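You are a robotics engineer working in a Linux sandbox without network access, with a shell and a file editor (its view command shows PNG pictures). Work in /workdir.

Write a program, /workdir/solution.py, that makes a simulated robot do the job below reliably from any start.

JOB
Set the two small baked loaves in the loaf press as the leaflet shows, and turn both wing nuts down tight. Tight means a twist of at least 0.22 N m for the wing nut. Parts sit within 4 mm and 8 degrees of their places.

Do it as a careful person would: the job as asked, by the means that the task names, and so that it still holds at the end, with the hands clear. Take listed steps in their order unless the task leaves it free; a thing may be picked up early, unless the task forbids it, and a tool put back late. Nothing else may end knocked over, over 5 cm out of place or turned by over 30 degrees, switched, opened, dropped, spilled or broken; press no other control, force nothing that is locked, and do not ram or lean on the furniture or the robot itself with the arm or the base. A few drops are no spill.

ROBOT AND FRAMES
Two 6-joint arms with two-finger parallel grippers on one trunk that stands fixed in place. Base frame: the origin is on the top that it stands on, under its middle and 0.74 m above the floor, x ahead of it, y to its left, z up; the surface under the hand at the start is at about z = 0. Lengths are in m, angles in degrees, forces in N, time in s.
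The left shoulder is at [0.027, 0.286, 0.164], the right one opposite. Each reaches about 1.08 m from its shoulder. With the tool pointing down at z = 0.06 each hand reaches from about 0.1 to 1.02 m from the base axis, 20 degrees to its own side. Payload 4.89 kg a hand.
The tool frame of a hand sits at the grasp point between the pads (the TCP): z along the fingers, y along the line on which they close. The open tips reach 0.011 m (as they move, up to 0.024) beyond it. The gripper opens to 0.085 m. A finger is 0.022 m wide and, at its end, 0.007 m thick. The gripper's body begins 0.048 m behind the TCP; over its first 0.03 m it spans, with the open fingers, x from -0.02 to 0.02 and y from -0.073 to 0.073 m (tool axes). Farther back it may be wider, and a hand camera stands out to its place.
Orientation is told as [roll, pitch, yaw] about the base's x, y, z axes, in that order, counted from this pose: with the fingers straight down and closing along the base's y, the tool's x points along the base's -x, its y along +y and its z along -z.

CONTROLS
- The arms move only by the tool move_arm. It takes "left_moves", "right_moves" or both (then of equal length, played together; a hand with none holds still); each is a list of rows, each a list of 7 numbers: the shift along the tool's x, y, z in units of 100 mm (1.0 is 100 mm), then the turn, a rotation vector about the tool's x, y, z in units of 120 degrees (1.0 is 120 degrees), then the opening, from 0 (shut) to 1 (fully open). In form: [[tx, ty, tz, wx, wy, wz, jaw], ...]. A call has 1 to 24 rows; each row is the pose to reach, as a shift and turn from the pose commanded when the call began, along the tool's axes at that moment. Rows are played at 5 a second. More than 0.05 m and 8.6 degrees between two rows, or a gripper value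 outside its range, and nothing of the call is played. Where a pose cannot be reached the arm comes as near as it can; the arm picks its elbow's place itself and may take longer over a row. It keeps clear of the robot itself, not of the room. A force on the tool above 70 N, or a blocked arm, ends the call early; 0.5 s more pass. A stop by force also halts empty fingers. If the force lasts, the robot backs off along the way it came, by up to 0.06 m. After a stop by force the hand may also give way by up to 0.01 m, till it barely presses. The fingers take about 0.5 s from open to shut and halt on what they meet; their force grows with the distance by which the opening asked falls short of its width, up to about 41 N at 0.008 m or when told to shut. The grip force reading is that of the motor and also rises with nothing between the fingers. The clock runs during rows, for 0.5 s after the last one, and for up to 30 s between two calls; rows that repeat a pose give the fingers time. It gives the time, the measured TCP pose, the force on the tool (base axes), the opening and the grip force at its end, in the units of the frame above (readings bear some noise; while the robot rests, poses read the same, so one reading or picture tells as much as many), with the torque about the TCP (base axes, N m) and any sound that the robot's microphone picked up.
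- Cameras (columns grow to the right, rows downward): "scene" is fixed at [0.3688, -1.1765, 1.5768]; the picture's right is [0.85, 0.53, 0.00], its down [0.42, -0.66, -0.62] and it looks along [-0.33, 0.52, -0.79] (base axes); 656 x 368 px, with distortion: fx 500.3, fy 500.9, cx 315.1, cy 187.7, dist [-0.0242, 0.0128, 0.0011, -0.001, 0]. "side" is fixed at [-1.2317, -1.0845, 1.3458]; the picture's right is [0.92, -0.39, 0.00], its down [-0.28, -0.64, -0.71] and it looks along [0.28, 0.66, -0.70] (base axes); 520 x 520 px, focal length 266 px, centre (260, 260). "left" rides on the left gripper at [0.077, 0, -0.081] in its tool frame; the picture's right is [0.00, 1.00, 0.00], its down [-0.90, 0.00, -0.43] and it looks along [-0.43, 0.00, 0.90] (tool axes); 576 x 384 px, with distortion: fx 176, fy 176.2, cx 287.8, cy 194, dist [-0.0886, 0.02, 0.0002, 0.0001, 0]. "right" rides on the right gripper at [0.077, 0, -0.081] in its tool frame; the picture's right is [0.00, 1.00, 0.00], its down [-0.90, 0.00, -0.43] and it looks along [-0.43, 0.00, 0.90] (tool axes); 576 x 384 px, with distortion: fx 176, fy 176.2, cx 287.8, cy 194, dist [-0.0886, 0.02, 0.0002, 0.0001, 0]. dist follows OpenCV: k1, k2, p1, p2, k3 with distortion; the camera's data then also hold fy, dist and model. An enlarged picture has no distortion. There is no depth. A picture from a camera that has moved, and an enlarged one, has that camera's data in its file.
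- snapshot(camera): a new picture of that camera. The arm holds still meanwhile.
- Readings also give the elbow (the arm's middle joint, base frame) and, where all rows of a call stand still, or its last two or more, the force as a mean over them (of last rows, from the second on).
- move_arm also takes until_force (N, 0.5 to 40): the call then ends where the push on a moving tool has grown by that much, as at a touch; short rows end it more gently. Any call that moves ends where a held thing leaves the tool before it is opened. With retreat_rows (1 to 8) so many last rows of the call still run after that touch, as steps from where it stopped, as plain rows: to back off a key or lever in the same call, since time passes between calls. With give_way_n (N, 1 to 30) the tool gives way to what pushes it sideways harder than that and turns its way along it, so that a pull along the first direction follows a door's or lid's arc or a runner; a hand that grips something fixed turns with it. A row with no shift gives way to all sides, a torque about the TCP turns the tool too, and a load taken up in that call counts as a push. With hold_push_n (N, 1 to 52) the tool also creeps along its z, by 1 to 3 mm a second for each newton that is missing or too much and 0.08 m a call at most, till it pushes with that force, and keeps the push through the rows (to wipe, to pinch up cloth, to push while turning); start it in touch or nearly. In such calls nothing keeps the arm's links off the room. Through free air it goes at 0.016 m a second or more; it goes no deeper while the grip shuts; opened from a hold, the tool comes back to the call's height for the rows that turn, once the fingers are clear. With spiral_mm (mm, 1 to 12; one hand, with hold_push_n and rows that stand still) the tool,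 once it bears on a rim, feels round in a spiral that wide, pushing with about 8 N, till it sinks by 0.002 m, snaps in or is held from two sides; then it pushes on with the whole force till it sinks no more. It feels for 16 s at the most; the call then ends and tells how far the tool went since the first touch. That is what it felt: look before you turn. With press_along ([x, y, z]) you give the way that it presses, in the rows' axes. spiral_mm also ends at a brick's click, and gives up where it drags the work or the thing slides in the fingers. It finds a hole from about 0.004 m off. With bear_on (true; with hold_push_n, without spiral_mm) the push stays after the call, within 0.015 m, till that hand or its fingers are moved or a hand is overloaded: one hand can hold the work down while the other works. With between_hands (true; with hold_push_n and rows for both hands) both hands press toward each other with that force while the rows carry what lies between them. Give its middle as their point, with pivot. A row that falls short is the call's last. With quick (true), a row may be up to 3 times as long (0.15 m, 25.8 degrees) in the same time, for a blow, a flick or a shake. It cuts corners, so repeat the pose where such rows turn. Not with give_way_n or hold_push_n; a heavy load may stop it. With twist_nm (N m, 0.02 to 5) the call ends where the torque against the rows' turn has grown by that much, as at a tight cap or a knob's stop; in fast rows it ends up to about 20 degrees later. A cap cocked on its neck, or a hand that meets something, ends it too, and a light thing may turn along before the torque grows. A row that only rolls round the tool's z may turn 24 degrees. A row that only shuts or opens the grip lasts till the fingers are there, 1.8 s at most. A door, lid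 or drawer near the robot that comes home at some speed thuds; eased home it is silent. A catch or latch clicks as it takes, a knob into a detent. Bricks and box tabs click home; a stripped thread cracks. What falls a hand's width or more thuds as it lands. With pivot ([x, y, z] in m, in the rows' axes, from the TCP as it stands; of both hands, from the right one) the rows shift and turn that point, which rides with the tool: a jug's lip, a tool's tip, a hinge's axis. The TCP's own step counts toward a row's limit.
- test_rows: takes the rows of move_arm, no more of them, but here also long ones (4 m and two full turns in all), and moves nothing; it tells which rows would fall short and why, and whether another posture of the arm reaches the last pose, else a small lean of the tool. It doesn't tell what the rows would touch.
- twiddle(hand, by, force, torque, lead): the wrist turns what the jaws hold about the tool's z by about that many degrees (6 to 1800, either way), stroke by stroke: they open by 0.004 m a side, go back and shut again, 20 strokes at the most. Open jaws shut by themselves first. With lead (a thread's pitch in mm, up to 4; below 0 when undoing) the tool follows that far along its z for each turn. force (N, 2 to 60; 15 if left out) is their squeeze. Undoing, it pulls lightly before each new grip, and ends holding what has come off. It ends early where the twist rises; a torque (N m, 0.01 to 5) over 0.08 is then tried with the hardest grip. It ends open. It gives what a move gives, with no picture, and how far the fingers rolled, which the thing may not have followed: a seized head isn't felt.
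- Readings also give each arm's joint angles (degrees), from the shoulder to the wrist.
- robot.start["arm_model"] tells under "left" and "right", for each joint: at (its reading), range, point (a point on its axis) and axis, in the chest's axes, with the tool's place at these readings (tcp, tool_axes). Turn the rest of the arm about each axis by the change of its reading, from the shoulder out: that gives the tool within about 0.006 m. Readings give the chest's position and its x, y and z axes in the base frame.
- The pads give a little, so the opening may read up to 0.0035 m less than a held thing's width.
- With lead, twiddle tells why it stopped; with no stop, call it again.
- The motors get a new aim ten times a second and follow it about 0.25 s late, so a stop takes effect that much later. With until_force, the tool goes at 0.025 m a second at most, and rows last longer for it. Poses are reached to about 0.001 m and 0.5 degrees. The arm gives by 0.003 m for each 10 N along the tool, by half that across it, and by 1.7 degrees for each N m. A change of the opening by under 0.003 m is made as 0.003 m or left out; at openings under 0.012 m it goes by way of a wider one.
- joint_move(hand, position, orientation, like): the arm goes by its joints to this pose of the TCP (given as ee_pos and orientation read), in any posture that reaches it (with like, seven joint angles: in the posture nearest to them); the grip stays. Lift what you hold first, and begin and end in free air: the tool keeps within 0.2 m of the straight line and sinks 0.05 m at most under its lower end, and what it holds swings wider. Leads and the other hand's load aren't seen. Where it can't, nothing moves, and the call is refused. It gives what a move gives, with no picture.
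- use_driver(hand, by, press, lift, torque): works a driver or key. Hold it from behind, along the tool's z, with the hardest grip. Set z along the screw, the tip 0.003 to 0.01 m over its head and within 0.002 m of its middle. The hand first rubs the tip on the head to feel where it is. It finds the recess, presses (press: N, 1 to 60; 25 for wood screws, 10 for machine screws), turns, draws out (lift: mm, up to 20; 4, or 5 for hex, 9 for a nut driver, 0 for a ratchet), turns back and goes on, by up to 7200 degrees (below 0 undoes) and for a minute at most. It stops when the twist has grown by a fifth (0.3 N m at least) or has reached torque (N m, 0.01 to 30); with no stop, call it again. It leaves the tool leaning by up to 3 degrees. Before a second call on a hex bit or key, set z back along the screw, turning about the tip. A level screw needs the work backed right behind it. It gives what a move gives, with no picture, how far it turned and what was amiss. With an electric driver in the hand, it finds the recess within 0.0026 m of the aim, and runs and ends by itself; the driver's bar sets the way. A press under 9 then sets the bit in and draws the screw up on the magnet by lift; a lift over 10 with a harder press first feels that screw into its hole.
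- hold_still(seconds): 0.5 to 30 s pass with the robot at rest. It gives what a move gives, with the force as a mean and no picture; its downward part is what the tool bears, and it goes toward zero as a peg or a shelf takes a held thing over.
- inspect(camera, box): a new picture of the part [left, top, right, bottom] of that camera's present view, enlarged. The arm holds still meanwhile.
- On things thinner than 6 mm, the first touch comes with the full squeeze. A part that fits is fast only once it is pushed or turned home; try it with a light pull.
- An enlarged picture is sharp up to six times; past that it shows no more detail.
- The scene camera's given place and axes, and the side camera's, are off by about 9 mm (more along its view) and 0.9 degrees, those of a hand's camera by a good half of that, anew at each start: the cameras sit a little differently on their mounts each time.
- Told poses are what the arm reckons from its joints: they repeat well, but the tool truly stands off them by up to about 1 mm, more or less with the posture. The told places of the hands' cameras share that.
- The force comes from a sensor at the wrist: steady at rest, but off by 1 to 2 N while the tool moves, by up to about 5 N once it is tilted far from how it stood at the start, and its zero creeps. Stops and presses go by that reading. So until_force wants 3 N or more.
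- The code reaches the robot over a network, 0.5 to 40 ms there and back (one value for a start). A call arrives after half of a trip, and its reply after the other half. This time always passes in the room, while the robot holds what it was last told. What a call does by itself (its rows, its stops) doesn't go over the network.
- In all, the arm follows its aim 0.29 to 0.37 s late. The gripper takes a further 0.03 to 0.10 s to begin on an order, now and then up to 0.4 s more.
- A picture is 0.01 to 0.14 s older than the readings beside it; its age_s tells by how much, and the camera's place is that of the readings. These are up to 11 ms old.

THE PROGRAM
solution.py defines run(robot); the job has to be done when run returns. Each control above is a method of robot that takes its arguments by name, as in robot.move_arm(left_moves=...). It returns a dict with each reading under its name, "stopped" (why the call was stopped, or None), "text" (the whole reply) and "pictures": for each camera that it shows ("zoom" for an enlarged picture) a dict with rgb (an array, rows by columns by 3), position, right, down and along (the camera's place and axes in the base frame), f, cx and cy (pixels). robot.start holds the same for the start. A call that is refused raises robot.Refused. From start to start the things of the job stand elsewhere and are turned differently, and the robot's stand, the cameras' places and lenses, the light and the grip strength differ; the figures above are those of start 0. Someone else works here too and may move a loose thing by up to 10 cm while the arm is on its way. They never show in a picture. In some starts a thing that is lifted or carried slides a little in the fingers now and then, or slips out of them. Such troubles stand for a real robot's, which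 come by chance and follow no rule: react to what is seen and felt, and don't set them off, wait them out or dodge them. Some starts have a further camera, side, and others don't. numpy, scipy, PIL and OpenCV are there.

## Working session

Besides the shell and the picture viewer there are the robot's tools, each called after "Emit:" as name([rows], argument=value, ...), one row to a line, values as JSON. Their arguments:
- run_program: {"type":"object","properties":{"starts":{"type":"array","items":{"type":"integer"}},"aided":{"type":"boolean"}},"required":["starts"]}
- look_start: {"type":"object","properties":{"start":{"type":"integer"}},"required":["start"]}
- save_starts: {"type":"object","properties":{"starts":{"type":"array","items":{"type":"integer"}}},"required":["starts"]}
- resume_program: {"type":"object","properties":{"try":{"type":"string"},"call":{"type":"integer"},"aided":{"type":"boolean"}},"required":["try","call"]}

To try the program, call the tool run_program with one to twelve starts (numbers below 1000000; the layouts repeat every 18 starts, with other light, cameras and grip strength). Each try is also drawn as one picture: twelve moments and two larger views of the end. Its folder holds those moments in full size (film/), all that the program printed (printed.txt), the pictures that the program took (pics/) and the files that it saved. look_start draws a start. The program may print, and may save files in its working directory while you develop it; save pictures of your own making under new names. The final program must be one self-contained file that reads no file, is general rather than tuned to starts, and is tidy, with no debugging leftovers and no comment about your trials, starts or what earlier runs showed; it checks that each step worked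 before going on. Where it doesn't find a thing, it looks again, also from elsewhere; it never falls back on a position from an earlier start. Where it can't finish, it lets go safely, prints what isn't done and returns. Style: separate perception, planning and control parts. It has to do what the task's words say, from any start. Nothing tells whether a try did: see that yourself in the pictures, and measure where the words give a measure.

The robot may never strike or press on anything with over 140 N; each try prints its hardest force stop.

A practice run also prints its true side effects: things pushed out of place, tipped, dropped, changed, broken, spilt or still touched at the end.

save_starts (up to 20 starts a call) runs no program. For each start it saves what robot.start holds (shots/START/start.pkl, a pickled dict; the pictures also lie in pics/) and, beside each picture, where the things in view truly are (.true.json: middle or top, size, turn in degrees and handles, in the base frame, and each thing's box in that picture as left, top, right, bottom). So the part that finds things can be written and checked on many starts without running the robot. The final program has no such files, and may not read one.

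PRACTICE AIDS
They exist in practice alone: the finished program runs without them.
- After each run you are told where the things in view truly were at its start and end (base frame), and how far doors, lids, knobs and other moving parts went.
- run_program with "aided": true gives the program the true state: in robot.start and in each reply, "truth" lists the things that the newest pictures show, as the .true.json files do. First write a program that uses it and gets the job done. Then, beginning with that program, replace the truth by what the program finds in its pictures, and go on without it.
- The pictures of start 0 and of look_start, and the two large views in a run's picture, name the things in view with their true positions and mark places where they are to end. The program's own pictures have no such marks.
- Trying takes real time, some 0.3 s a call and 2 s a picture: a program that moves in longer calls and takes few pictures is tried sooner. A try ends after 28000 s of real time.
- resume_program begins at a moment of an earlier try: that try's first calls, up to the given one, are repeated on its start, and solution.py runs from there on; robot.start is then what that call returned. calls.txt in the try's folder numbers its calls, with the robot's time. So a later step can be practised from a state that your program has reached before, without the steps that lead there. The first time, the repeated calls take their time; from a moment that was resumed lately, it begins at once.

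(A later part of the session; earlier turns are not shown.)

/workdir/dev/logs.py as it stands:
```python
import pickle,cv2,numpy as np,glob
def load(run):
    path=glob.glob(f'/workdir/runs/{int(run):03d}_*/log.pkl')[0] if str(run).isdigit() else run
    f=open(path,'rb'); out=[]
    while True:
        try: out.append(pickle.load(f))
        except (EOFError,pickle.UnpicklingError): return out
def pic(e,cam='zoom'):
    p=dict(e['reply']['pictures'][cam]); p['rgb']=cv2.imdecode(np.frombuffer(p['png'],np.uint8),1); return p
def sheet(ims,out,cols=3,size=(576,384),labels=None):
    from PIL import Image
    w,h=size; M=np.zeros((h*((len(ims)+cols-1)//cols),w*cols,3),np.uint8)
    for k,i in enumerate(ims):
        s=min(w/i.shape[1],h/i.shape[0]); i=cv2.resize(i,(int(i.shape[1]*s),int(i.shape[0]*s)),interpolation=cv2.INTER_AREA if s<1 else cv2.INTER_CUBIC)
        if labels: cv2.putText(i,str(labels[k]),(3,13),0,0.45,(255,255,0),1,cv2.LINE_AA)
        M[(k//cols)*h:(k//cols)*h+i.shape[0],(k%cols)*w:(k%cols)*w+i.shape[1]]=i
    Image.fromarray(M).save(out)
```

```bash
cd /workdir && cat src/p_planner.py src/t_mover.py
```

```text
PARKED = {"left": shift(0.3, 0.26, 0.56) @ turn(EZ, -90) @ DOWN, "right": shift(0.3, -0.26, 0.56) @ turn(EZ, 90) @ DOWN}


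class Router:
    """Plans collision-free ways for one arm at a time."""
    WANTED, LEAST = 14 * MM, 3 * MM
    LIFTS = (0.0, 0.02, 0.05, 0.08, 0.12, 0.18, 0.26)

    def __init__(self, kinematics, scene):
        self.kinematics, self.scene = kinematics, scene

    def angles(self, hand, T):
        return self.kinematics[hand].solve(T[None])[0][0]

    def reach(self, hand, without=(), floor=0.0, other_pose=None):
        """The reach of a hand while the other one is at a pose, or parked."""
        idle = other(hand)
        balls = arm_balls(self.kinematics[idle], self.angles(idle, PARKED[idle] if other_pose is None else other_pose))
        return Reach(self.kinematics[hand], Room(self.scene.solids(without), balls), floor)

    def _ascent(self, reach, T, height, gap, load):
        """A pose so much higher to which the straight way is free: right above if that can be, or else aslant. Or None."""
        if height <= 0:
            return T
        need = max(-0.05, min(self.LEAST, reach.check(T[None], gap, load)[1][0] - 2 * MM))
        outward = turn(EZ, heading(T[:3, 3] - reach.kinematics.points[0]))
        for slant, yaw in [(0, 0), *itertools.product((0.5, 1.2), (0, 60, -60, 120, -120, 180))]:
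            top = moved(T, height * EZ + min(height, 0.1) * slant * (outward @ turn(EZ, yaw))[:3, 0])
            if reach.check(blend(T, top, np.linspace(0, 1, 12)), gap, load)[1].min() >= need:
                return top
        return None

    def routes(self, hand, poses, target, gap, load=None):
        """Rows that take a hand up, across and down to the target, for each free way; the better ones first."""
        arm, start = self.kinematics[hand], poses[hand]
        held, points = (None, None) if load is None else (load.thing, load.balls)
        floor = 0.0 if held is self.scene.base else self.scene.unknown_height()
        low, high = (self.reach(hand, [held], level, poses[other(hand)]) for level in (0.0, floor))
        balls = np.vstack(hand_balls(round(gap, 3)) + (() if load is None else (points,)))
        lowest = (placed_balls(np.array([start, target]), balls)[..., 2] - balls[:, 3]).min(1)
        narrow, ends = [], {}
        for detour, lift in itertools.product((False, True), self.LIFTS):
            if lift not in ends:
                ends[lift] = [self._ascent(low, T, floor + self.WANTED + 2 * MM + lift - z, gap, points) for T, z in zip((start, target), lowest)]
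            first, last = ends[lift]
            if first is None or last is None:
                continue
            stations = [self.angles(hand, T) for T in (first, last)]
            if detour:
                open_air = self.angles(hand, shift(0.4, PARKED[hand][1, 3], 0.25 + lift) @ DOWN)
                stations.insert(1, np.r_[open_air[:5], (stations[0][5] + stations[1][5]) / 2])
            legs = [by_joints(arm, *ends) for ends in zip(stations, stations[1:])]
            across = np.vstack([np.linspace(a, b, 4 * len(leg)) for a, b, leg in zip(stations, stations[1:], legs)])
            clearance = high.check(arm.poses(across), gap, points)[1]
            at_ends = min(clearance[0], clearance[-1]) - MM
            legs = [straight(start, first)] * (distance(start, first) > MM) + legs
            legs += [straight(last, target)] * (distance(last, target) > MM)
            path = [T for leg in legs for T in leg + leg[-1:]]
            if clearance.min() > min(self.WANTED, max(2 * self.LEAST, at_ends)):
                yield path
            elif clearance.min() > min(self.LEAST, max(at_ends, Reach.BLOCKED)):
                narrow.append((clearance.min(), path))
        yield from (path for _, path in sorted(narrow, key=lambda entry: -entry[0]))


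@dataclass
class Load:
    """A part in a hand."""
    hand: str
    thing: Thing
    in_hand: np.ndarray  # its pose in the tool frame
    grip: Grip           # the one that it was taken with
    transfer: "Transfer" = None  # the one that it was taken for, while it is worth another try

    @property
    def balls(self):
        return load_balls(self.thing.kind, self.in_hand)


@dataclass
class Stance:
    """Where a hand takes or leaves a part, and the way up from there."""
    cost: float
    tool: np.ndarray
    variant: np.ndarray
    rise: np.ndarray
    opening: float

    @property
    def up(self):
        return unit(self.rise)

    @property
    def above(self):
        return moved(self.tool, self.rise)


@dataclass
class Transfer:
    thing: Thing
    seat: Seat
    hand: str
    grip: Grip
    pick: Stance
    place: Stance

    @property
    def cost(self):
        return self.grip.cost + self.pick.cost + self.place.cost

    @property
    def outcome(self):
        """The pose in which the part ends."""
        return self.thing.kind.landed(self.seat.pose @ self.place.variant)

    @property
    def handy(self):
        """Whether the grip is a good one, and the hand has room and a good view at the seat."""
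        return self.grip.fallen is None and max(self.grip.cost, self.place.cost) < 3


class Planner:
    """Chooses the hand, the grip and the poses with which a part gets to its seat."""
    PICK_RISE, FIRST_LIFT, PLACE_RISE = 0.07, 0.02, 0.025
    SPARES = ((14 * MM, 0.0), (7 * MM, 1.5))  # how much wider the jaws may open, at what cost
    RELEASE_SPARE = 9 * MM
    CHOICES = 12

    def __init__(self, router):
        self.router, self.scene = router, router.scene

    def _best_stance(self, reach, grip, frame, variants, spare, rise, up=None):
        """The handiest way to hold a part whose pose is any of the variants within a frame, or None."""
        tools = frame @ variants @ grip.tool
        usable = (tools[:, 2, 2] < 0.2) & (np.abs(tools[:, 2, 1]) < 0.6)
        if not usable.any():
            return None
        variants, tools = variants[usable], tools[usable]
        ups = unit(EZ - tools[:, 2:3, 1] * tools[:, :3, 1]) if up is None else np.tile(up, (len(tools), 1))
        costs = (np.degrees(np.arccos(np.clip(-tools[:, 2, 2], -1, 1))) / 40) ** 2
        costs += np.abs(tools[:, 1, 3] - reach.kinematics.points[0, 1]) ** 2
        tightest = np.full(len(tools), Room.FAR)
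        opening = grip.opening(spare)
        for height, gap in ((0, grip.width), (0, opening), (10 * MM, opening), (0.5 * rise, opening), (rise, opening)):
            alive = np.flatnonzero(np.isfinite(costs))
            if len(alive) == 0:
                return None
            poses = tools[alive]
            poses[:, :3, 3] += height * ups[alive]
            angles, clearance = reach.check(poses, gap)
            costs[alive] += 0.15 * ((angles[:, 4] - 90) / 60) ** 4 + 0.1 * (angles[:, 5] / 165) ** 8
            costs[alive[clearance < (1.5 * MM if height else -MM)]] = np.inf
            if height:
                tightest[alive] = np.minimum(tightest[alive], clearance)
        costs += 3 * np.clip(1 - tightest / (10 * MM), 0, 1) ** 2
        k = costs.argmin()
        return Stance(costs[k], tools[k], variants[k], rise * ups[k], opening) if np.isfinite(costs[k]) else None

    def as_gripped(self, kind, T, grip):
        """A part's pose as the fingers go by it: a fallen wing nut counts as lying on the floor with its wings level."""
        if grip.fallen is None:
            return T
        axes, middle = turn(EZ, heading(T[:3, 2]) + 90) @ turn(EX, grip.fallen), transform(T, kind.middle)
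        return self.scene.heap(self.scene.of_kind(kind)).level(kind, shift(*middle) @ axes @ shift(*-kind.middle))

    def taking(self, reach, kind, T, grip):
        """The best stance for taking a part that rests at a pose, or None."""
        tilt = angle(T[:3, 2], EZ)
        if kind is NUT and abs(tilt - (grip.fallen or 0)) > (45 if grip.fallen is None else 17):
            return None
        for spare, cost in self.SPARES:
            stance = self._best_stance(reach, grip, self.as_gripped(kind, T, grip), kind.symmetries, spare, self.PICK_RISE)
            if stance:
                stance.cost += cost
                return stance
        return None

    def leaving(self, reach, seat, grip):
        """The best stance for leaving a part at a seat."""
        release = seat.release_height(grip)
        return self._best_stance(reach, grip, seat.pose @ shift(z=release), seat.variants, self.RELEASE_SPARE,
                                 seat.entry - release + self.PLACE_RISE, seat.pose[:3, 2])

    def transfers(self, thing, seats, without=()):
        """All the ways of bringing a part straight to one of the seats, the best first."""
        found = []
        for hand in HANDS:
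            reach = self.router.reach(hand, [thing, *without])
            for grip in GRIPS[thing.kind.name]:
                pick = self.taking(reach, thing.kind, thing.pose, grip)
                for seat in seats if pick else ():
                    place = self.leaving(reach, seat, grip)
                    if place:
                        found.append(Transfer(thing, seat, hand, grip, pick, place))
        return sorted(found, key=lambda transfer: transfer.cost)

    def spots(self, thing, rest, yaws, room, reserved=()):
        """Seats on the board with room round them for a part, the nearest to its present place first."""
        kind, half = thing.kind, BOARD_SOLID.half
        grid = np.array([(x, y, 2 * half[2]) for x in np.arange(-half[0], half[0], 0.01) for y in np.arange(-half[1], half[1], 0.01)])
        solids, found = [*self.scene.furniture(), *self.scene.bodies([thing]), *reserved], []
        for yaw in yaws:
            lying = kind.lying(rest, yaw)
            points = load_balls(kind, lying)[:, :3]
            lying, points = moved(lying, -EZ * points[:, 2].min()), points[points[:, 2] < points[:, 2].min() + 0.03][::3]
            cells = grid[(np.abs(grid[:, :2]) + np.abs(points[:, :2]).max(0) < half[:2] + 0.1 * kind.radius).all(1)]
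            outlines = transform(self.scene.board, cells[:, None] + points * [1, 1, 0] + 0.005 * EZ)
            gaps = np.min([solid.distances(outlines.reshape(-1, 3)) for solid in solids], 0).reshape(outlines.shape[:2]).min(1)
            turned = min(turn_between(self.scene.board @ lying @ symmetry, thing.pose) for symmetry in kind.symmetries)
            costs = np.linalg.norm(transform(self.scene.board, cells) - thing.middle, axis=1) / 0.1 + turned / 60
            costs += 4 * np.clip(1 - gaps / room, 0, 1) ** 2
            found += [(costs[k], cells[k], lying) for k in np.argsort(costs)[:40:10] if gaps[k] > 6 * MM]
        return [Seat(kind, None, self.scene.board @ shift(*cell), entry=0.0, release=0.5 * MM, any_turn=kind.is_round or kind is NUT,
                     ways=lying @ kind.symmetries) for _, cell, lying in sorted(found, key=lambda entry: entry[0])]

    def dumps(self, thing):
        """Seats on the board at which a part may just be got out of the hand."""
        for rest in thing.kind.landings:
            yield from self.spots(thing, rest, np.arange(0, max(rest.period, 1), 30), 0.06)[:24]

    def base_is_steady(self, base):
        """Whether the base lies level, with its studs over what carries it."""
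        studs = transform(base.pose, [(side * STUD_X * MM, 0, 0) for side in (-1, 1)] + [(0, side * 0.03, 0) for side in (-1, 1)])
        return bool(np.abs(self.scene.floor().heights(studs) - studs[:, 2]).max() < 2.5 * MM)

    def steadyings(self, base):
        """Transfers of the base to level places close by."""
        for seat in self.spots(base, BASE.rests[0], np.arange(0, 180, 7.5), 0.035)[:30]:
            yield from (transfer for transfer in self.transfers(base, [seat])[:2] if transfer.cost < 3)

    def removals(self, thing, rests, reserved=(), most=8):
        """Transfers that bring a part to a free spot, for one rest after the other."""
        for rest in rests:
            spots = self.spots(thing, rest, np.arange(0, max(rest.period, 1), 45), 0.09, reserved)[:32]
            yield from sorted(self.transfers(thing, spots), key=lambda first: first.cost + 0.03 * spots.index(first.seat))[:most]

    def stagings(self, thing, seats):
        """Pairs of transfers that bring a part to a free spot, and from there to one of the seats."""
        kind, found = thing.kind, []
        for first in self.removals(thing, kind.landings):
            staged = Thing(kind, first.outcome)
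            found += [(first, second) for second in self.transfers(staged, seats, [thing])[:1]]
        return found

    def is_clear(self, seat, thing):
        """Whether no other loose part lies in the way into a seat."""
        others = Ground([solid for near in self.scene.known([thing]) if not near.placed for solid in near.solids()])
        return all(others.gap(seat.kind, seat.pose @ shift(z=height)) > 2 * MM for height in (0, seat.entry))

    def awkwardness(self, kind, T, without):
        """How far the best grip that a part allows in a pose is from a plain one from its top."""
        reaches = [self.router.reach(hand, without) for hand in HANDS]
        grips = sorted(GRIPS[kind.name], key=lambda grip: grip.awkwardness)
        return next((grip.awkwardness for grip in grips if any(self.taking(reach, kind, T, grip) for reach in reaches)), np.inf)

    def shifts(self, thing):
        """Transfers for a part that is stuck: its own to where it can be taken better, and those of neighbours that are in the way."""
        kind, now = thing.kind, self.awkwardness(thing.kind, thing.pose, [thing])
        removals = list(self.removals(thing, kind.landings + [rest for rest in kind.rests if not rest.usual], most=None))
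        gains = [(now - self.awkwardness(kind, own.outcome, [thing]), own) for own in {own.seat: own for own in removals[::-1]}.values()]
        gains.sort(key=lambda entry: 0.1 * entry[1].cost - entry[0])
        yield from (own for gain, own in gains[:self.CHOICES] if gain > 0)
        for near in sorted(self.scene.known([thing]), key=lambda near: distance(near.pose, thing.pose)):
            if not near.placed and self.awkwardness(kind, thing.pose, [thing, near]) < now:
                yield from self.removals(near, near.kind.landings)
        yield from (own for gain, own in gains[:self.CHOICES] if gain == 0)

    def choices(self, things, seats, cost):
        """Transfers that get one of the parts on towards one of the seats. Those that end handily there come first."""
        tasks = [(thing, [seat for seat in seats if self.is_clear(seat, thing)]) for thing in things]
        straight_ones = sorted((transfer for task in tasks for transfer in self.transfers(*task)), key=cost)
        yield from [transfer for transfer in straight_ones if transfer.handy][:self.CHOICES]
        staged = sorted((pair for task in tasks for pair in self.stagings(*task)), key=lambda pair: cost(pair[0]) + 2 * pair[1].cost)
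        yield from [first for first, second in staged if second.handy][:self.CHOICES]
        yield from [transfer for transfer in straight_ones if not transfer.handy][:self.CHOICES]
        yield from [first for first, second in staged if not second.handy][:self.CHOICES]
        for thing in things:
            yield from self.shifts(thing)

    def turnings(self, axis, grip, gap, yaws, sweep):
        """The hands and yaws from which a grip has room to turn clockwise about an axis, the best first."""
        found = []
        for hand in HANDS:
            reach = self.router.reach(hand, self.scene.of_kind(NUT))
            for first in yaws:
                tools = np.array([axis @ turn(EZ, yaw) @ grip.tool for yaw in np.linspace(first, first - sweep, 13)])
                angles, clearance = reach.check(tools, gap)
                rolls = angles[:, 5]
                if np.ptp(rolls) < sweep + 5 and clearance.min() > MM:
                    found.append((1e-5 * np.abs(rolls).max() + 0.01 * distance(axis, PARKED[hand]) - clearance.min(), hand, first))
        return [entry[1:] for entry in sorted(found)]


class Mover:
    """Takes one hand at a time along planned routes, with the other one out of the way."""
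    ROUTES_TRIED = 6

    def __init__(self, arms, router):
        self.arms, self.router = arms, router
        self.load = None

    def _routes(self, hand, target):
        load = self.load if self.load and self.load.hand == hand else None
        gap = max(self.arms.gap(hand), self.arms.opening[hand])
        return itertools.islice(self.router.routes(hand, self.arms.aim, target, gap, load), self.ROUTES_TRIED)

    def way(self, hand, target, onward=()):
        """A route to a pose that the robot expects to manage, as it does the poses after it; or None."""
        room = Arms.ROWS_PER_CALL - len(onward)
        return next((path for path in self._routes(hand, target) if self.arms.can_play(hand, thinned(path, room) + list(onward))), None)

    def travel(self, hand, target):
        """Goes to a pose and comes to rest there."""
        path = self.way(hand, target)
        if path is None:
            raise Setback(f"the {hand} hand finds no free way")
        stopped = self.arms.play(hand, path)
        self.arms.settle(hand)
        if stopped:
            raise Setback(f"the {hand} hand was stopped on its way")

    def park(self, hand):
        if distance(self.arms.aim[hand], PARKED[hand]) > 0.01:
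            self.travel(hand, PARKED[hand])

    def rehearses(self, transfer):
        """Whether there are ways for the whole of a transfer."""
        hand, pick, place = transfer.hand, transfer.pick, transfer.place
        self.park(other(hand))
        load = Load(hand, transfer.thing, inverse(transfer.grip.tool), transfer.grip)
        lifted = {**self.arms.aim, hand: moved(pick.tool, Planner.FIRST_LIFT * EZ)}
        carries = itertools.islice(self.router.routes(hand, lifted, place.above, load.grip.width, load), 2)
        return any(self.way(hand, pick.above, [pick.tool, *thinned(carry, 12), place.tool]) for carry in carries)

    def slide(self, hand, offset, step=0.03):
        """Moves the tool straight by an offset."""
        self.arms.go(hand, moved(self.arms.aim[hand], offset), step)

    def feel(self, hand, target, force, step):
        """Moves slowly towards a pose; tells whether it met something on the way."""
        return bool(self.arms.go(hand, target, step, until_force=force))
```

```bash
cd /workdir && cat src/s_arms.py src/u_surveyor.py src/w_screwing.py
```

```text
# ======================================================================================
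# Control: moving the arms and taking pictures
# ======================================================================================

class Setback(Exception):
    """Something has not worked out, and may be tried again."""


class Unfinished(Exception):
    """A step of the job cannot be done."""


class Arms:
    """Both arms. Keeps the latest readings, and the poses and openings that were commanded."""
    ROWS_PER_CALL, RESUMPTIONS = 24, 6

    def __init__(self, robot):
        self.robot, self.reading = robot, robot.start
        self.aim = {hand: self.pose(hand) for hand in HANDS}
        self.opening = {hand: min(self.gap(hand), FULL_OPENING) for hand in HANDS}

    def pose(self, hand):
        rotation = Rotation.from_euler("xyz", self.reading[f"{hand}_orientation"], degrees=True).as_matrix()
        return pose(rotation, self.reading[f"{hand}_ee_pos"]) @ DOWN

    def gap(self, hand):
        return self.reading[f"{hand}_finger_gap"]

    def squeeze(self, hand):
        return self.reading[f"{hand}_grip_force"]

    def force(self, hand):
        return np.array(self.reading[f"{hand}_contact_force"])

    def torque(self, hand):
        return np.array(self.reading[f"{hand}_ft_torque"])

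    def play(self, hand, path, **options):
        """Plays a list of tool poses. Returns why it was stopped, or None.

        The robot may take a light grip for a lost one; the move then goes on.
        """
        resumptions = 0
        while path:
            calls = -(-len(path) // self.ROWS_PER_CALL)
            rows = path[:len(path) // calls]
            stopped, done = self._call(hand, rows, options), len(rows)
            if stopped:
                resumptions += 1
                if "left the tool" not in stopped or self.opening[hand] == 0 or resumptions > self.RESUMPTIONS:
                    return stopped
                done = np.argmin([distance(T, self.aim[hand]) / ROW_STEP + turn_between(T, self.aim[hand]) / ROW_TURN for T in rows])
            path = path[done:]
        return None

    def can_play(self, hand, path):
        """Whether the robot itself expects to reach each of a few poses, one after the other."""
        try:
            reply = self.robot.test_rows(**self._rows(hand, path))
        except self.robot.Refused:
            return True
        return "every row is in reach" in reply["text"]

    def _call(self, hand, path, options):
        try:
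            self.reading = self.robot.move_arm(**self._rows(hand, path), **options)
        except self.robot.Refused as refusal:
            raise Setback(f"the robot refused a move: {refusal}") from refusal
        stopped, now = self.reading["stopped"], self.pose(hand)
        slack = 1 if "out of reach" in self.reading["text"] else 4
        if stopped and "on the row's line" in stopped:
            self.aim[hand] = nearest_on_path([self.aim[hand]] + path, now)
        elif stopped or "hold_push_n" in options:
            self.aim[hand] = now
        elif distance(now, path[-1]) > 3 * MM * slack or turn_between(now, path[-1]) > 1.5 * slack:
            self.aim[hand] = now
            raise Setback(f"the {hand} hand fell short of its aim")
        else:
            self.aim[hand] = path[-1]
        return stopped

    def _rows(self, hand, path):
        """The rows for a list of tool poses. Their turns count on past a half turn, as the wrist does."""
        rows, turned = [], np.zeros(3)
        for T in path:
            step = inverse(self.aim[hand]) @ T
            vector = np.degrees(rotation_vector(step))
            turned = min((vector + laps * 360 * unit(vector) for laps in (0, -1, 1)), key=lambda v: np.linalg.norm(v - turned))
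            rows.append(np.r_[step[:3, 3] / 0.1, turned / 120, self.opening[hand] / FULL_OPENING].tolist())
        return {f"{hand}_moves": rows}

    def go(self, hand, target, step=0.03, **options):
        """Moves the tool straight to a pose."""
        return self.play(hand, straight(self.aim[hand], target, step), **options)

    def set_jaws(self, hand, opening):
        self.opening[hand] = float(np.clip(opening, 0, FULL_OPENING))
        return self.play(hand, [self.aim[hand]])

    def rest(self, seconds=0.5):
        self.reading = self.robot.hold_still(seconds=seconds)

    def settle(self, hand):
        """Lets a free hand come to rest, and corrects the record of its commanded pose."""
        self.rest()
        self.aim[hand] = blend(self.aim[hand], self.pose(hand), [0.4])[0]


class HandCamera:
    """The camera on one hand, with the mount that places it on the tool."""
    SHARP_ZOOM = 6

    def __init__(self, arms, hand):
        self.arms, self.hand = arms, hand
        picture = arms.robot.start["pictures"][hand]
        self.size = np.array(picture["rgb"].shape[1::-1])
        self.lens = np.array([[picture["f"], 0, picture["cx"]], [0, picture.get("fy", picture["f"]), picture["cy"]], [0, 0, 1]])
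        self.distortion = np.array(picture.get("dist", np.zeros(5)), float)
        self.mount = inverse(arms.pose(hand)) @ pose(self._told_axes(picture), picture["position"])
        self.told_mount, self.green = self.mount, np.array(PLAIN_GREEN)

    @staticmethod
    def _told_axes(picture):
        return Rotation.from_matrix(np.array([picture["right"], picture["down"], picture["along"]]).T).as_matrix()

    def enlarge(self, middle, zoom):
        """A view of the part of the picture round a pixel."""
        half = self.size / 2 / np.clip(zoom, 1, self.SHARP_ZOOM)
        middle = np.clip(middle, half, self.size - half)
        box = np.round(np.r_[middle - half, middle + half]).astype(int).tolist()
        picture = self.arms.robot.inspect(camera=self.hand, box=box)["pictures"]["zoom"]
        tool = pose(self._told_axes(picture) @ self.told_mount[:3, :3].T, self.arms.pose(self.hand)[:3, 3])
        return View(picture["rgb"], picture["f"], (picture["cx"] - 0.5, picture["cy"] - 0.5), tool, self.mount)

    def _pixel_box(self, points, border):
        local = transform(inverse(self.arms.pose(self.hand) @ self.mount), points)
        local[:, 2] = np.maximum(local[:, 2], 0.02)
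        local[:, :2] = np.clip(local[:, :2], -2 * local[:, 2:], 2 * local[:, 2:])
        pixels = cv2.projectPoints(local, np.zeros(3), np.zeros(3), self.lens, self.distortion)[0][:, 0]
        return np.clip(pixels.min(0) - border, 0, self.size), np.clip(pixels.max(0) + border, 0, self.size)

    def look_at(self, points, tiles=1):
        """The most enlarged view that shows all the points, stitched from tiles x tiles pictures."""
        low, high = self._pixel_box(points, border=5)
        span = np.maximum(high - low, 1) / tiles
        zoom = (self.size / (span + 6 * (tiles > 1))).min()
        views = [self.enlarge(low + span * (np.array(place) + 0.5), zoom) for place in np.ndindex(tiles, tiles)]
        view = views[0] if tiles == 1 else stitched(views)
        view.green = self.green
        view.add_screen(hand_shape(round(self.arms.gap(self.hand), 3)), view.tool)
        return view


def vantage(camera, point, yaw, lean, length):
    """The tool pose that sets a hand's camera at a distance from a point."""
    axes = turn(EZ, yaw) @ turn(EY, lean) @ DOWN
    return moved(axes, point - transform(axes, camera.mount[:3, 3] + length * EZ))


class Surveyor:
    """Moves the hand cameras about to calibrate them and to find things."""
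    OVERLOOKS = {"left": ((0.46, 0.23), (0.26, 0.29)), "right": ((0.46, -0.18), (0.26, -0.25))}
    HALVES = {"left": (-0.04, 0.54), "right": (-0.5, 0.1)}
    SIDES = {"left": 1, "right": -1}
    CALIBRATION_SIGHTS = ((90, 10), (20, 30), (-20, -25), (-90, 25))  # yaw and lean
    SEARCH_SIGHTS, CLOSE_SIGHTS = ((-90, 10), (0, -12)), ((90, 24), (0, -26), (-90, 24))
    SWEEP = [np.array([x, y, 0.02]) for x in (0.2, 0.45, 0.68) for y in (-0.48, -0.24, 0.0, 0.24, 0.48)]
    GOOD_CALIBRATION = 0.5
    HEIGHTS = (0.4, 0.36, 0.43)

    def __init__(self, mover, cameras, scene):
        self.mover, self.cameras, self.scene = mover, cameras, scene
        self.heights = itertools.cycle(self.HEIGHTS)
        self.calibrated = False
        self.missed = set()  # the parts that have been searched for everywhere in vain

    def look(self, hand, points, tiles=1):
        view = self.cameras[hand].look_at(points, tiles)
        if self.scene.leaflet is not None:
            view.add_screen(LEAFLET_SHAPE, self.scene.leaflet)
        return view

    def _look_past_load(self, hand, points):
        view, load = self.look(hand, points, tiles=2), self.mover.load
        if load and load.hand == hand:
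            view.add_screen(load.thing.kind.shape, view.tool @ load.in_hand)
        return view

    def overlook(self):
        """For each hand, views of its half of the table, from another height than the last time."""
        views, height = {}, next(self.heights)
        for hand, spots in self.OVERLOOKS.items():
            corners = np.array([(x, y, 0.02) for x in Scene.REGION[:2] for y in self.HALVES[hand]])
            views[hand] = []
            for x, y in spots:
                self.mover.travel(hand, shift(x, y, height) @ turn(EZ, -90 * self.SIDES[hand]) @ DOWN)
                views[hand].append(self._look_past_load(hand, corners))
            self.mover.park(hand)
        return views

    def survey(self):
        """Finds the board, calibrates both cameras on the bar, and then finds all the parts."""
        self.scene.leaflet = None
        by_hand = self.overlook()
        views = by_hand["left"] + by_hand["right"]
        for hand in HANDS:
            self.cameras[hand].green = board_hue(by_hand[hand])
            for view in by_hand[hand]:
                view.green = self.cameras[hand].green
        self._find_furniture(views)
        bar = Finder(BAR, views, Scene.REGION, self.scene).rough_pose()
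        if bar is None:
            raise Setback("the bar is not in sight")
        for hand in HANDS:
            self._calibrate(hand, bar, by_hand[hand])
        self._find_furniture(views)
        for view in views:
            view.add_screen(LEAFLET_SHAPE, self.scene.leaflet)
        self._find_lost(self.scene.things, views, Scene.REGION)
        self.scene.pegs = [PEG_SOLID.at(shift(*washer.middle[:2])) for washer in self.scene.of_kind(WASHER) if not washer.lost]
        self.calibrated = True

    def _find_furniture(self, views):
        board = find_board(views, Scene.REGION)
        if board is None:
            raise Setback("the board is not in sight")
        self.scene.board, self.scene.leaflet = board, find_leaflet(views, board)

    def _find_lost(self, things, views, region):
        """Checks the loose parts that the views show, and finds the given lost ones and those that have gone from their places."""
        scene, held = self.scene, self.mover.load and self.mover.load.thing
        loose = [thing for thing in scene.things if thing is not held and (thing is scene.base or not thing.placed)]
        gone = [thing for thing in loose if not thing.lost and Finder(thing.kind, views, region, scene).misses(thing)]
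        for thing in gone:
            scene.lose(thing)
        for kind in KINDS:
            wanted = [thing for thing in loose if thing.kind is kind and thing.lost and thing in [*things, *gone]]
            for T in Finder(kind, views, region, scene).find(len(wanted)):
                nearest = min((thing for thing in wanted if thing.lost), key=lambda thing: thing.pose is not None and distance(thing.pose, T))
                scene.record(nearest, T)

    def _calibrate(self, hand, bar, overlooks):
        camera, middle = self.cameras[hand], transform(bar, BAR.middle)
        around = transform(bar, block(310, 90, 0, 14))
        views = [self.look(hand, around) for _ in self._stations(hand, middle, self.CALIBRATION_SIGHTS, 0.26)]
        if len(views) < 3:
            raise Setback("there is no room to look at the bar")
        hold, best = belief([0.01, 0.01, 0.1 * MM], [0.05, 0.05, 3]), (None, 0.0)
        for offset in [0 * EX] + [7 * MM * sign * axis for axis in (EX, EY, EZ) for sign in (-1, 1)]:
            found = calibrated_mount(camera.told_mount, moved(camera.told_mount, offset), views + overlooks, BAR.shape, bar, hold)
            best = max(best, found, key=lambda entry: entry[1])
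        if best[1] < self.GOOD_CALIBRATION:
            raise Setback(f"the {hand} camera's views do not agree")
        camera.mount = best[0]
        for view in overlooks:
            view.remount(camera.mount)

    def stand_over(self, hand, point, yaw, lean, length):
        """Brings a camera as near to a wanted vantage as the room allows. Tells whether there is room at all."""
        self.mover.park(other(hand))
        reach = self.mover.router.reach(hand, floor=self.scene.unknown_height())
        inward = unit(np.array([0.36, 0.15 * self.SIDES[hand], point[2]]) - point)
        for pull, swerve, share, extra in itertools.product((0, 0.06, 0.12, 0.2), (0, 30, -30, 180), (1, 0.6, 0), (0, 0.02, 0.04, 0.07)):
            T = vantage(self.cameras[hand], point + pull * inward, yaw + swerve, share * lean, length + extra)
            if reach.check(T[None], self.mover.arms.opening[hand])[1][0] > 8 * MM and self.mover.way(hand, T):
                self.mover.travel(hand, T)
                return True
        return False

    def _stations(self, hand, point, sights, length):
        """Takes a camera to each of the sights of a point for which there is room."""
        return (yaw for yaw, lean in sights if self.stand_over(hand, point, self.SIDES[hand] * yaw, lean, length))

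    def _look_round(self, place, reach, sights, length):
        """Views of the region round a place, and that region."""
        hand, region = HANDS[bool(place[1] < self.scene.board[1, 3])], square(place, reach)
        corners = np.array([(x, y, z) for x in region[:2] for y in region[2:] for z in (0, place[2] + 0.02)])
        return [self._look_past_load(hand, corners) for _ in self._stations(hand, place, sights, length)], region

    def _search_round(self, thing, place):
        views, region = self._look_round(place * [1, 1, 0] + 0.02 * EZ, 0.12 + thing.kind.radius, self.SEARCH_SIGHTS, 0.33)
        if views:
            self._find_lost([thing], views, region)

    def _examine(self, thing):
        """Finds a part anew in close views from all round it, which show better how it lies."""
        radius = thing.kind.radius
        views, region = self._look_round(thing.middle, radius + 0.03, self.CLOSE_SIGHTS, 0.17 + 0.6 * radius)
        if len(views) > 1:
            self.scene.lose(thing)
            self._find_lost([thing], views, region)
            if thing.lost:
                self.scene.refute(thing)

    def search(self, thing):
        """Looks for a lost part: round where it was last seen, then over the whole table, and then place by place."""
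        last = transform(self.scene.board, 0 * EZ) if thing.pose is None else thing.middle
        places = sorted(self.SWEEP, key=lambda place: np.linalg.norm(place - last))
        for place in [last] * (thing.pose is not None) + [None] + places:
            if place is None:
                self.refresh()
            else:
                self._search_round(thing, place)
            if not thing.lost:
                self._examine(thing)
            if not thing.lost:
                return
        failure = Unfinished if thing in self.missed else Setback
        self.missed.add(thing)
        raise failure(f"a {thing.kind.name} is not to be found")

    def refresh(self):
        """Looks over the whole table for all the loose parts."""
        for hand in HANDS:
            self.mover.park(hand)
        self._find_lost(self.scene.things, sum(self.overlook().values(), []), Scene.REGION)


class Screwing:
    """Turns a wing nut down its stud in half turns, and then tight."""
    PITCH = 1.25 * MM
    DROP = 7 * MM                 # from the first thread down to the washer
    OPENING = 54 * MM
    SEATED, TIGHT = 0.12, 0.55    # N m; the second is well over what the job asks, and does not yet drag the base
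    MOST_STROKES, FORK_SWEEP = 16, 87

    def __init__(self, handler, seat):
        self.handler, self.mover, self.arms = handler, handler.mover, handler.arms
        self.seat = seat
        self.seated = self.tight = False

    @property
    def nut(self):
        return self.seat.thing

    @property
    def axis(self):
        """The frame of the nut when it is down."""
        return self.seat.pose @ shift(z=-self.DROP)

    @property
    def height(self):
        return (inverse(self.axis) @ self.nut.pose)[2, 3]

    @property
    def yaw(self):
        return heading((inverse(self.axis) @ self.nut.pose)[:3, 0])

    def _tool(self, grip, yaw):
        return self.axis @ shift(z=max(self.height, 0.0)) @ turn(EZ, yaw) @ grip.tool

    def _wings_near(self, yaw):
        return yaw + (self.yaw - yaw + 90) % 180 - 90

    def _look(self):
        """Corrects the places of the base and of the nut on its stud."""
        view = self.handler.surveyor.look(self.handler.hand, around(NUT, self.nut.pose, 25 * MM))
        self.handler.measure_host(self.seat, view)
        hold = belief([0.7 * MM, 0.7 * MM, 2 * MM], [1, 1, 15])
        guesses = [self.axis @ shift(z=self.height + rise) @ turn(EZ, self.yaw + yaw) for rise in (0, 3 * MM) for yaw in range(0, 180, 20)]
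        fit = max((self.handler.scene.fitted(self.nut, [view], guess, 3 * MM, hold) for guess in guesses), key=lambda fit: fit.score)
        if fit.score < NUT.least_score:
            if self.height > self.DROP - 2 * MM:  # not yet on the thread, it may have come off
                self.nut.lost, self.nut.placed, self.seat.thing = True, False, None
            raise Setback("a wing nut is not seen on its stud")
        self.nut.pose = fit.pose

    def _stand_at_wings(self, grip, opening, yaws, sweep):
        """Brings open fingers down round the nut. Returns the yaws of the tool and of the end of its free turn."""
        frame = self.axis @ shift(z=max(self.height, 0.0))
        for hand, first in self.handler.planner.turnings(frame, grip, opening, yaws, sweep)[:12]:
            self.mover.park(other(hand))
            self.handler.hand, self.arms.opening[hand] = hand, opening
            yaw = self._wings_near(first - 89)
            above = moved(self._tool(grip, yaw), 0.035 * EZ)
            if self.mover.way(hand, above, [self._tool(grip, a) for a in [yaw, *np.linspace(first, first - sweep, 4)]]):
                break
        else:
            raise Setback("no hand has room to turn a wing nut")
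        self.mover.travel(hand, above)
        self.handler.measure_base()
        self._look()
        if abs(self._wings_near(yaw) - yaw) > 15:
            raise Setback("a wing nut stands otherwise than was planned for")
        yaw = self._wings_near(yaw)
        self.arms.go(hand, moved(self._tool(grip, yaw), 0.025 * EZ))
        if self.mover.feel(hand, self._tool(grip, yaw), 6, 5 * MM):
            raise Setback("the fingers met something on the way to a wing nut")
        return yaw, first - sweep

    def _turn(self, grip, first, last, step, **options):
        yaws = np.linspace(first, last, int(np.ceil(abs(last - first) / step)) + 2)[1:]
        return self.arms.play(self.handler.hand, [self._tool(grip, yaw) for yaw in yaws], **options)

    def _leave(self):
        self.mover.slide(self.handler.hand, 0.035 * EZ)
        self.arms.settle(self.handler.hand)
        self._look()

    def run_down(self):
        """Turns the nut by its wing tips until it meets the washer. The first strokes press it onto the thread."""
        yaw, last = self._stand_at_wings(SCREWING_GRIP, self.OPENING, range(0, 360, 15), 180)
        hand, pressed = self.handler.hand, 2 * (self.height > self.DROP - 2.5 * MM)
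        for stroke in range(self.MOST_STROKES):
            self.arms.set_jaws(hand, 0.0)
            if abs(self.arms.gap(hand) - SCREWING_GRIP.width) > 4 * MM:
                raise Setback("a wing nut is not between the fingers")
            options = {"hold_push_n": 5} if stroke < pressed else {"twist_nm": self.SEATED}
            stopped = self._turn(SCREWING_GRIP, yaw, last, 8, **options)
            lower = max(self.height - self.PITCH * (yaw - last) / 360, 0.0)
            wings = heading((inverse(self.axis) @ self.arms.pose(hand) @ inverse(SCREWING_GRIP.tool))[:3, 0])
            self.nut.pose = self.axis @ shift(z=lower) @ turn(EZ, wings)
            self.arms.set_jaws(hand, self.OPENING)
            if stopped:
                break
            yaw = last + 180
            self._turn(SCREWING_GRIP, wings, yaw, 8)
        self._leave()
        self.seated = bool(stopped) and self.height < 2 * MM
        if not self.seated:
            raise Setback("a wing nut does not come down on its washer")

    def tighten(self):
        """Turns the nut on in small steps, with its wings between the fingers as in a fork, until it is tight."""
        yaw, last = self._stand_at_wings(FORK_GRIP, FORK_GRIP.width, (self.yaw, self.yaw + 180), self.FORK_SWEEP)
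        hand = self.handler.hand
        self.arms.rest()
        zero, twist = self.arms.torque(hand)[2], 0.0
        for step in itertools.chain([24], itertools.repeat(3)):
            if twist >= self.TIGHT or yaw - step < last or self._turn(FORK_GRIP, yaw, yaw - step, 6):
                break
            yaw, twist = yaw - step, self.arms.torque(hand)[2] - zero
        self._turn(FORK_GRIP, yaw, yaw + 18, 6)
        self._leave()
        self.tight = twist >= self.TIGHT and self.height < 2 * MM
        if not self.tight:
            self.seated = twist > self.SEATED
            raise Setback("a wing nut is not yet tight")
```

```bash
cd /workdir && cat dev/trace.py dev/ed.py dev/build.py && cat dev/rel.py dev/rel2.py
```

```text
import time,sys,pickle,traceback
_R=[None]; _LOG=open('notes.txt','w')
def note(*a,loud=False):
    t=_R[0].last.get('t',0) if _R[0] else 0
    line=f"{t:5.0f} #{_R[0].n} "+' '.join(str(x) for x in a); _LOG.write(line+'\n'); _LOG.flush()
np.set_printoptions(precision=1,suppress=True,linewidth=200)
NAMES={'base':'base','bar':'bar','mould':'mould','plate':'plate','loaf':'baked loaf','spacer':'spacer','washer':'washer','wing nut':'nut'}
def true_err(kind,T):
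    tr=[t for t in _R[0].truth if NAMES[kind.name] in t['name'] and 'leaflet' not in t['name']]
    if not tr: return '-'
    m=transform(T,kind.middle); c=min(tr,key=lambda t:np.linalg.norm(m-t['centre']))
    tilt=angle(T[:3,2],EZ); tilt=min(tilt,180-tilt) if kind.flips else tilt
    return f"err{(m-c['centre'])*1e3} yaw{(heading(T[:3,0])-c['yaw']+90)%180-90 if kind.turns==2 else 0:.1f} tilt{tilt:.1f}/{c['tilt']}"
def wrap(cls,name,before=None,after=None):
    f=getattr(cls,name)
    def g(self,*a,**k):
        if before: before(self,*a,**k)
        r=f(self,*a,**k)
        if after: after(self,r,*a,**k)
        return r
    setattr(cls,name,g)
_FITS=open('fits.pkl','wb')
def _fitted(s,r,thing,views,guess,reach,hold):
    who=sys._getframe(2).f_code.co_name; v=views[0]
    pickle.dump(dict(n=_R[0].n-1,who=who,kind=thing.kind.name,guess=guess,pose=r.pose,score=r.score,seen=r.seen,reach=reach,hold=hold,cam=v.camera,tool=v.tool,f=v.f,centre=v.centre,green=v.green,nviews=len(views),things=[(t.kind.name,t.pose,t is thing) for t in s.known()],leaflet=s.leaflet,board=s.board),_FITS); _FITS.flush()
    if not(who=='_measure_hold' and reach>3*MM) and who!='<genexpr>': note('  fit',who,thing.kind.name,f'{r.score:.2f} seen{r.seen:.2f} d',difference(r.pose,guess)*np.r_[[1e3]*3,[57.3]*3],true_err(thing.kind,r.pose))
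wrap(Scene,'fitted',after=_fitted)
wrap(Handler,'pick',before=lambda s,t:note('PICK',t.thing.kind.name,t.hand,t.thing.middle*1e3,f'cost {t.grip.cost:.1f}+{t.pick.cost:.1f}+{t.place.cost:.1f} tilt {angle(t.pick.tool[:3,2],-EZ):.0f}/{angle(t.place.tool[:3,2],-EZ):.0f}','STAGE'*(t.seat.host is None)),
     after=lambda s,r,t:note('  held gap',round(s.arms.gap(s.hand)*1e3,1),'N',s.arms.squeeze(s.hand),'F',s.arms.force(s.hand)))
wrap(Handler,'_measure_hold',before=lambda s,v:setattr(s,'_b',s.mover.load.in_hand),after=lambda s,r,v:note('  in hand d',difference(s.mover.load.in_hand,s._b)*np.r_[[1e3]*3,[57.3]*3]))
wrap(Handler,'unload',before=lambda s:note('UNLOAD'))
_tl=top_likeness
def top_likeness(*a):
    r=_tl(*a); note(f'  likeness {r:.2f}'); return r
wrap(Mover,'feel',before=lambda s,h,*a:setattr(s,'_f',s.arms.force(h)),after=lambda s,r,h,T,*a:note('  feel',r,'left',(s.arms.pose(h)-T)[:3,3]*1e3,'dF',s.arms.force(h)-s._f))
wrap(Mover,'rehearses',after=lambda s,r,t:r or note('  rehearsal fails',t.thing.kind.name,t.hand,round(t.cost,1)))
wrap(Arms,'can_play',after=lambda s,r,h,p:r or note('  cannot play',_R[0].text[:150]))
wrap(Surveyor,'search',before=lambda s,t:note('SEARCH',t.kind.name,None if t.pose is None else t.middle*1e3),after=lambda s,r,t:note('  found',t.middle*1e3,true_err(t.kind,t.pose)))
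wrap(Surveyor,'_examine',before=lambda s,t:note('  EXAMINE',t.middle*1e3,true_err(t.kind,t.pose)))
wrap(Scene,'lose',before=lambda s,t:sys._getframe(2).f_code.co_name=='_find_lost' and note('  GONE',t.kind.name,t.middle*1e3))
wrap(Surveyor,'refresh',before=lambda s:note('REFRESH'),after=lambda s,r:note('  lost',[t.kind.name for t in s.scene.things if t.lost]))
wrap(Surveyor,'survey',after=lambda s,r:note('SURVEYED',[t.kind.name for t in s.scene.things if t.lost],[(s.cameras[h].mount-s.cameras[h].told_mount)[:3,3]*1e3 for h in HANDS]))
wrap(Screwing,'_look',after=lambda s,r:note('  nut height',round(s.height*1e3,1),'yaw',round(s.yaw),true_err(NUT,s.nut.pose)))
wrap(Screwing,'_turn',after=lambda s,r,g,a,b,step,**k:step<20 and note('  turn',round(a),round(b),k or '',(r or '')[-30:],'tw',s.arms.torque(s.handler.hand)[2],'F',s.arms.force(s.handler.hand),'h',round(s.height*1e3,1),'gap',round(s.arms.gap(s.handler.hand)*1e3,1)))
_print=print
def print(*a):
    _print(*a)
    if a and not str(a[0]).startswith(' '): note('>>>',*a)
    if sys.exc_info()[0] and sys.exc_info()[0] not in (Setback,Unfinished): traceback.print_exc(file=_LOG); _print(traceback.format_exc(limit=-1,chain=False)[-300:])
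_run=run
def run(robot):
    t0=time.time(); _R[0]=robot=Recorder(robot)
    try: _run(robot)
    except Exception: traceback.print_exc(file=_LOG); _print(traceback.format_exc(limit=-1,chain=False)[-300:])
    note('END real',round(time.time()-t0))
def sub(p,*pairs):
    p=p if p.startswith('/') else '/workdir/'+p
    s=open(p).read()
    for a,b in pairs:
        assert a in s,(p,a)
        s=s.replace(a,b)
    open(p,'w').write(s)
def between(p,a,b,new):
    p=p if p.startswith('/') else '/workdir/'+p
    s=open(p).read(); i=s.index(a); j=s.index(b,i+1) if b else len(s); open(p,'w').write(s[:i]+new+s[j:])
"""build.py [extra.py ...]: solution.py = src/* (+ recorder and extras for dev)"""
import glob,sys,re
s=''.join(open(f).read() for f in sorted(glob.glob('/workdir/src/[a-z]_*.py')))
s=re.sub(r'\n{4,}','\n\n\n',s)
if len(sys.argv)>1:
    s+='\n\n'+open('/workdir/dev/rec.py').read()
    for f in sys.argv[1:]: s+='\n\n'+open(f).read()
open('/workdir/solution.py','w').write(s); compile(s,'solution.py','exec'); print(s.count('\n'),'lines')
"""rel.py RUNGLOB: relative errors (host minus held) at the last look before each insertion, and how many feels it took"""
import sys,re,glob,collections,numpy as np
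np.set_printoptions(precision=1,suppress=True)
D=collections.defaultdict(list)
def err(l):
    m=re.search(r'err\[([^\]]*)\]',l); return np.array(m[1].split(),float) if m else np.full(3,np.nan)
for p in sorted(sum((glob.glob(f'/workdir/runs/{g}*/notes.txt') for g in sys.argv[1:]),[])):
    L=open(p).read().split('\n'); hold=host=None; tilt=''
    for i,l in enumerate(L):
        if 'PICK' in l: hold=host=None; tilt=re.search(r'tilt \d+/(\d+)',l)[1]; kind=re.search(r'PICK (\w+)',l)[1]
        if 'fit _measure_hold' in l: hold=err(l)
        if 'fit measure_host' in l: host=err(l)
        if ' feel ' in l and hold is not None and host is not None:
            n=0
            while ' feel ' in L[i+n] or 'likeness' in L[i+n]: n+=1
            n=sum(' feel ' in x for x in L[i:i+n])
            D[kind].append((np.hypot(*(host-hold)[:2]),(host-hold)[2],n,tilt,p.split('/')[-2],l.split()[1])); hold=None
for k,v in D.items():
    a=np.array([x[:3] for x in v]); print(k,len(v),'lateral med/90/max',np.nanpercentile(a[:,0],[50,90,100]),'z',np.nanpercentile(a[:,1],[5,50,95]),'retries',[(x[2],x[3],x[4][-2:],x[5],round(x[0],1),round(x[1],1)) for x in v if x[2]>1 or x[0]>1.6])
"""rel2.py KIND RUNS: tool-frame errors of the held part and of its host at the last look, and the offset that worked"""
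import sys,glob,pickle,os,re
exec(open('/workdir/dev/sv.py').read())
sys.path.insert(0,'/workdir/dev')
from logs import load
np.set_printoptions(precision=1,suppress=True,linewidth=200,sign=' ',floatmode='fixed')
KN={k.name:k for k in KINDS}
NAMES={'base':'base','bar':'bar','mould':'mould','plate':'plate','loaf':'baked loaf','spacer':'spacer','washer':'washer','wing nut':'nut'}
def fits(p):
    out=[]; f=open(p,'rb')
    while True:
        try: out.append(pickle.load(f))
        except Exception: return out
def terr(L,f,T=None):
    K=KN[f['kind']]; T=f['pose'] if T is None else T; m=transform(T,K.middle)
    tr=[t for t in L[f['n']]['reply'].get('truth') or [] if NAMES[K.name] in t['name'] and 'leaflet' not in t['name']]
    if not tr: return np.full(4,np.nan)
    c=min(tr,key=lambda t:np.linalg.norm(m-t['centre'])); return np.r_[f['tool'][:3,:3].T@(m-c['centre'])*1e3,(heading(T[:3,0])-c['yaw']+90)%180-90 if K.turns==2 else 0]
if __name__=='__main__':
  R=[]
  for run in sorted(sum((glob.glob(f'/workdir/runs/{g}*') for g in sys.argv[2:]),[])):
    if not os.path.exists(run+'/fits.pkl'): continue
    F=fits(run+'/fits.pkl'); L=load(run+'/log.pkl')
    for i,f in enumerate(F):
        if f['who']=='measure_host' and F[i-6]['who']=='_measure_hold' and F[i-6]['kind']==sys.argv[1].replace('_',' '):
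            h=F[i-6]; nxt=[e for e in L[f['n']+1:f['n']+30]]; feels=[]
            for e in nxt:
                if e['name']=='inspect': break
                if e['kw'].get('until_force'): feels.append(e)
            if not feels: continue
            hand='left' if 'left_moves' in feels[0]['kw'] else 'right'; p=[np.array(e['reply'][hand+'_ee_pos']) for e in feels]
            off=h['tool'][:3,:3].T@(p[-1]-p[0])*1e3; first=F[i-13] if F[i-13]['who']=='_measure_hold' else h
            a,b,c=terr(L,first,first['guess']),terr(L,h),terr(L,f); R.append(np.r_[a,b,c])
            print(run[-2:],hand[0],f"{angle(h['tool'][:3,2],-EZ):2.0f} {heading(h['tool'][:3,0]):4.0f} pick",a,'held',b,'host',c,len(feels),off[:2] if len(feels)>1 else '')
  R=np.array(R); print('median',np.nanmedian(R,0)); print('sd    ',np.nanstd(np.clip(R,-3,3),0))
```

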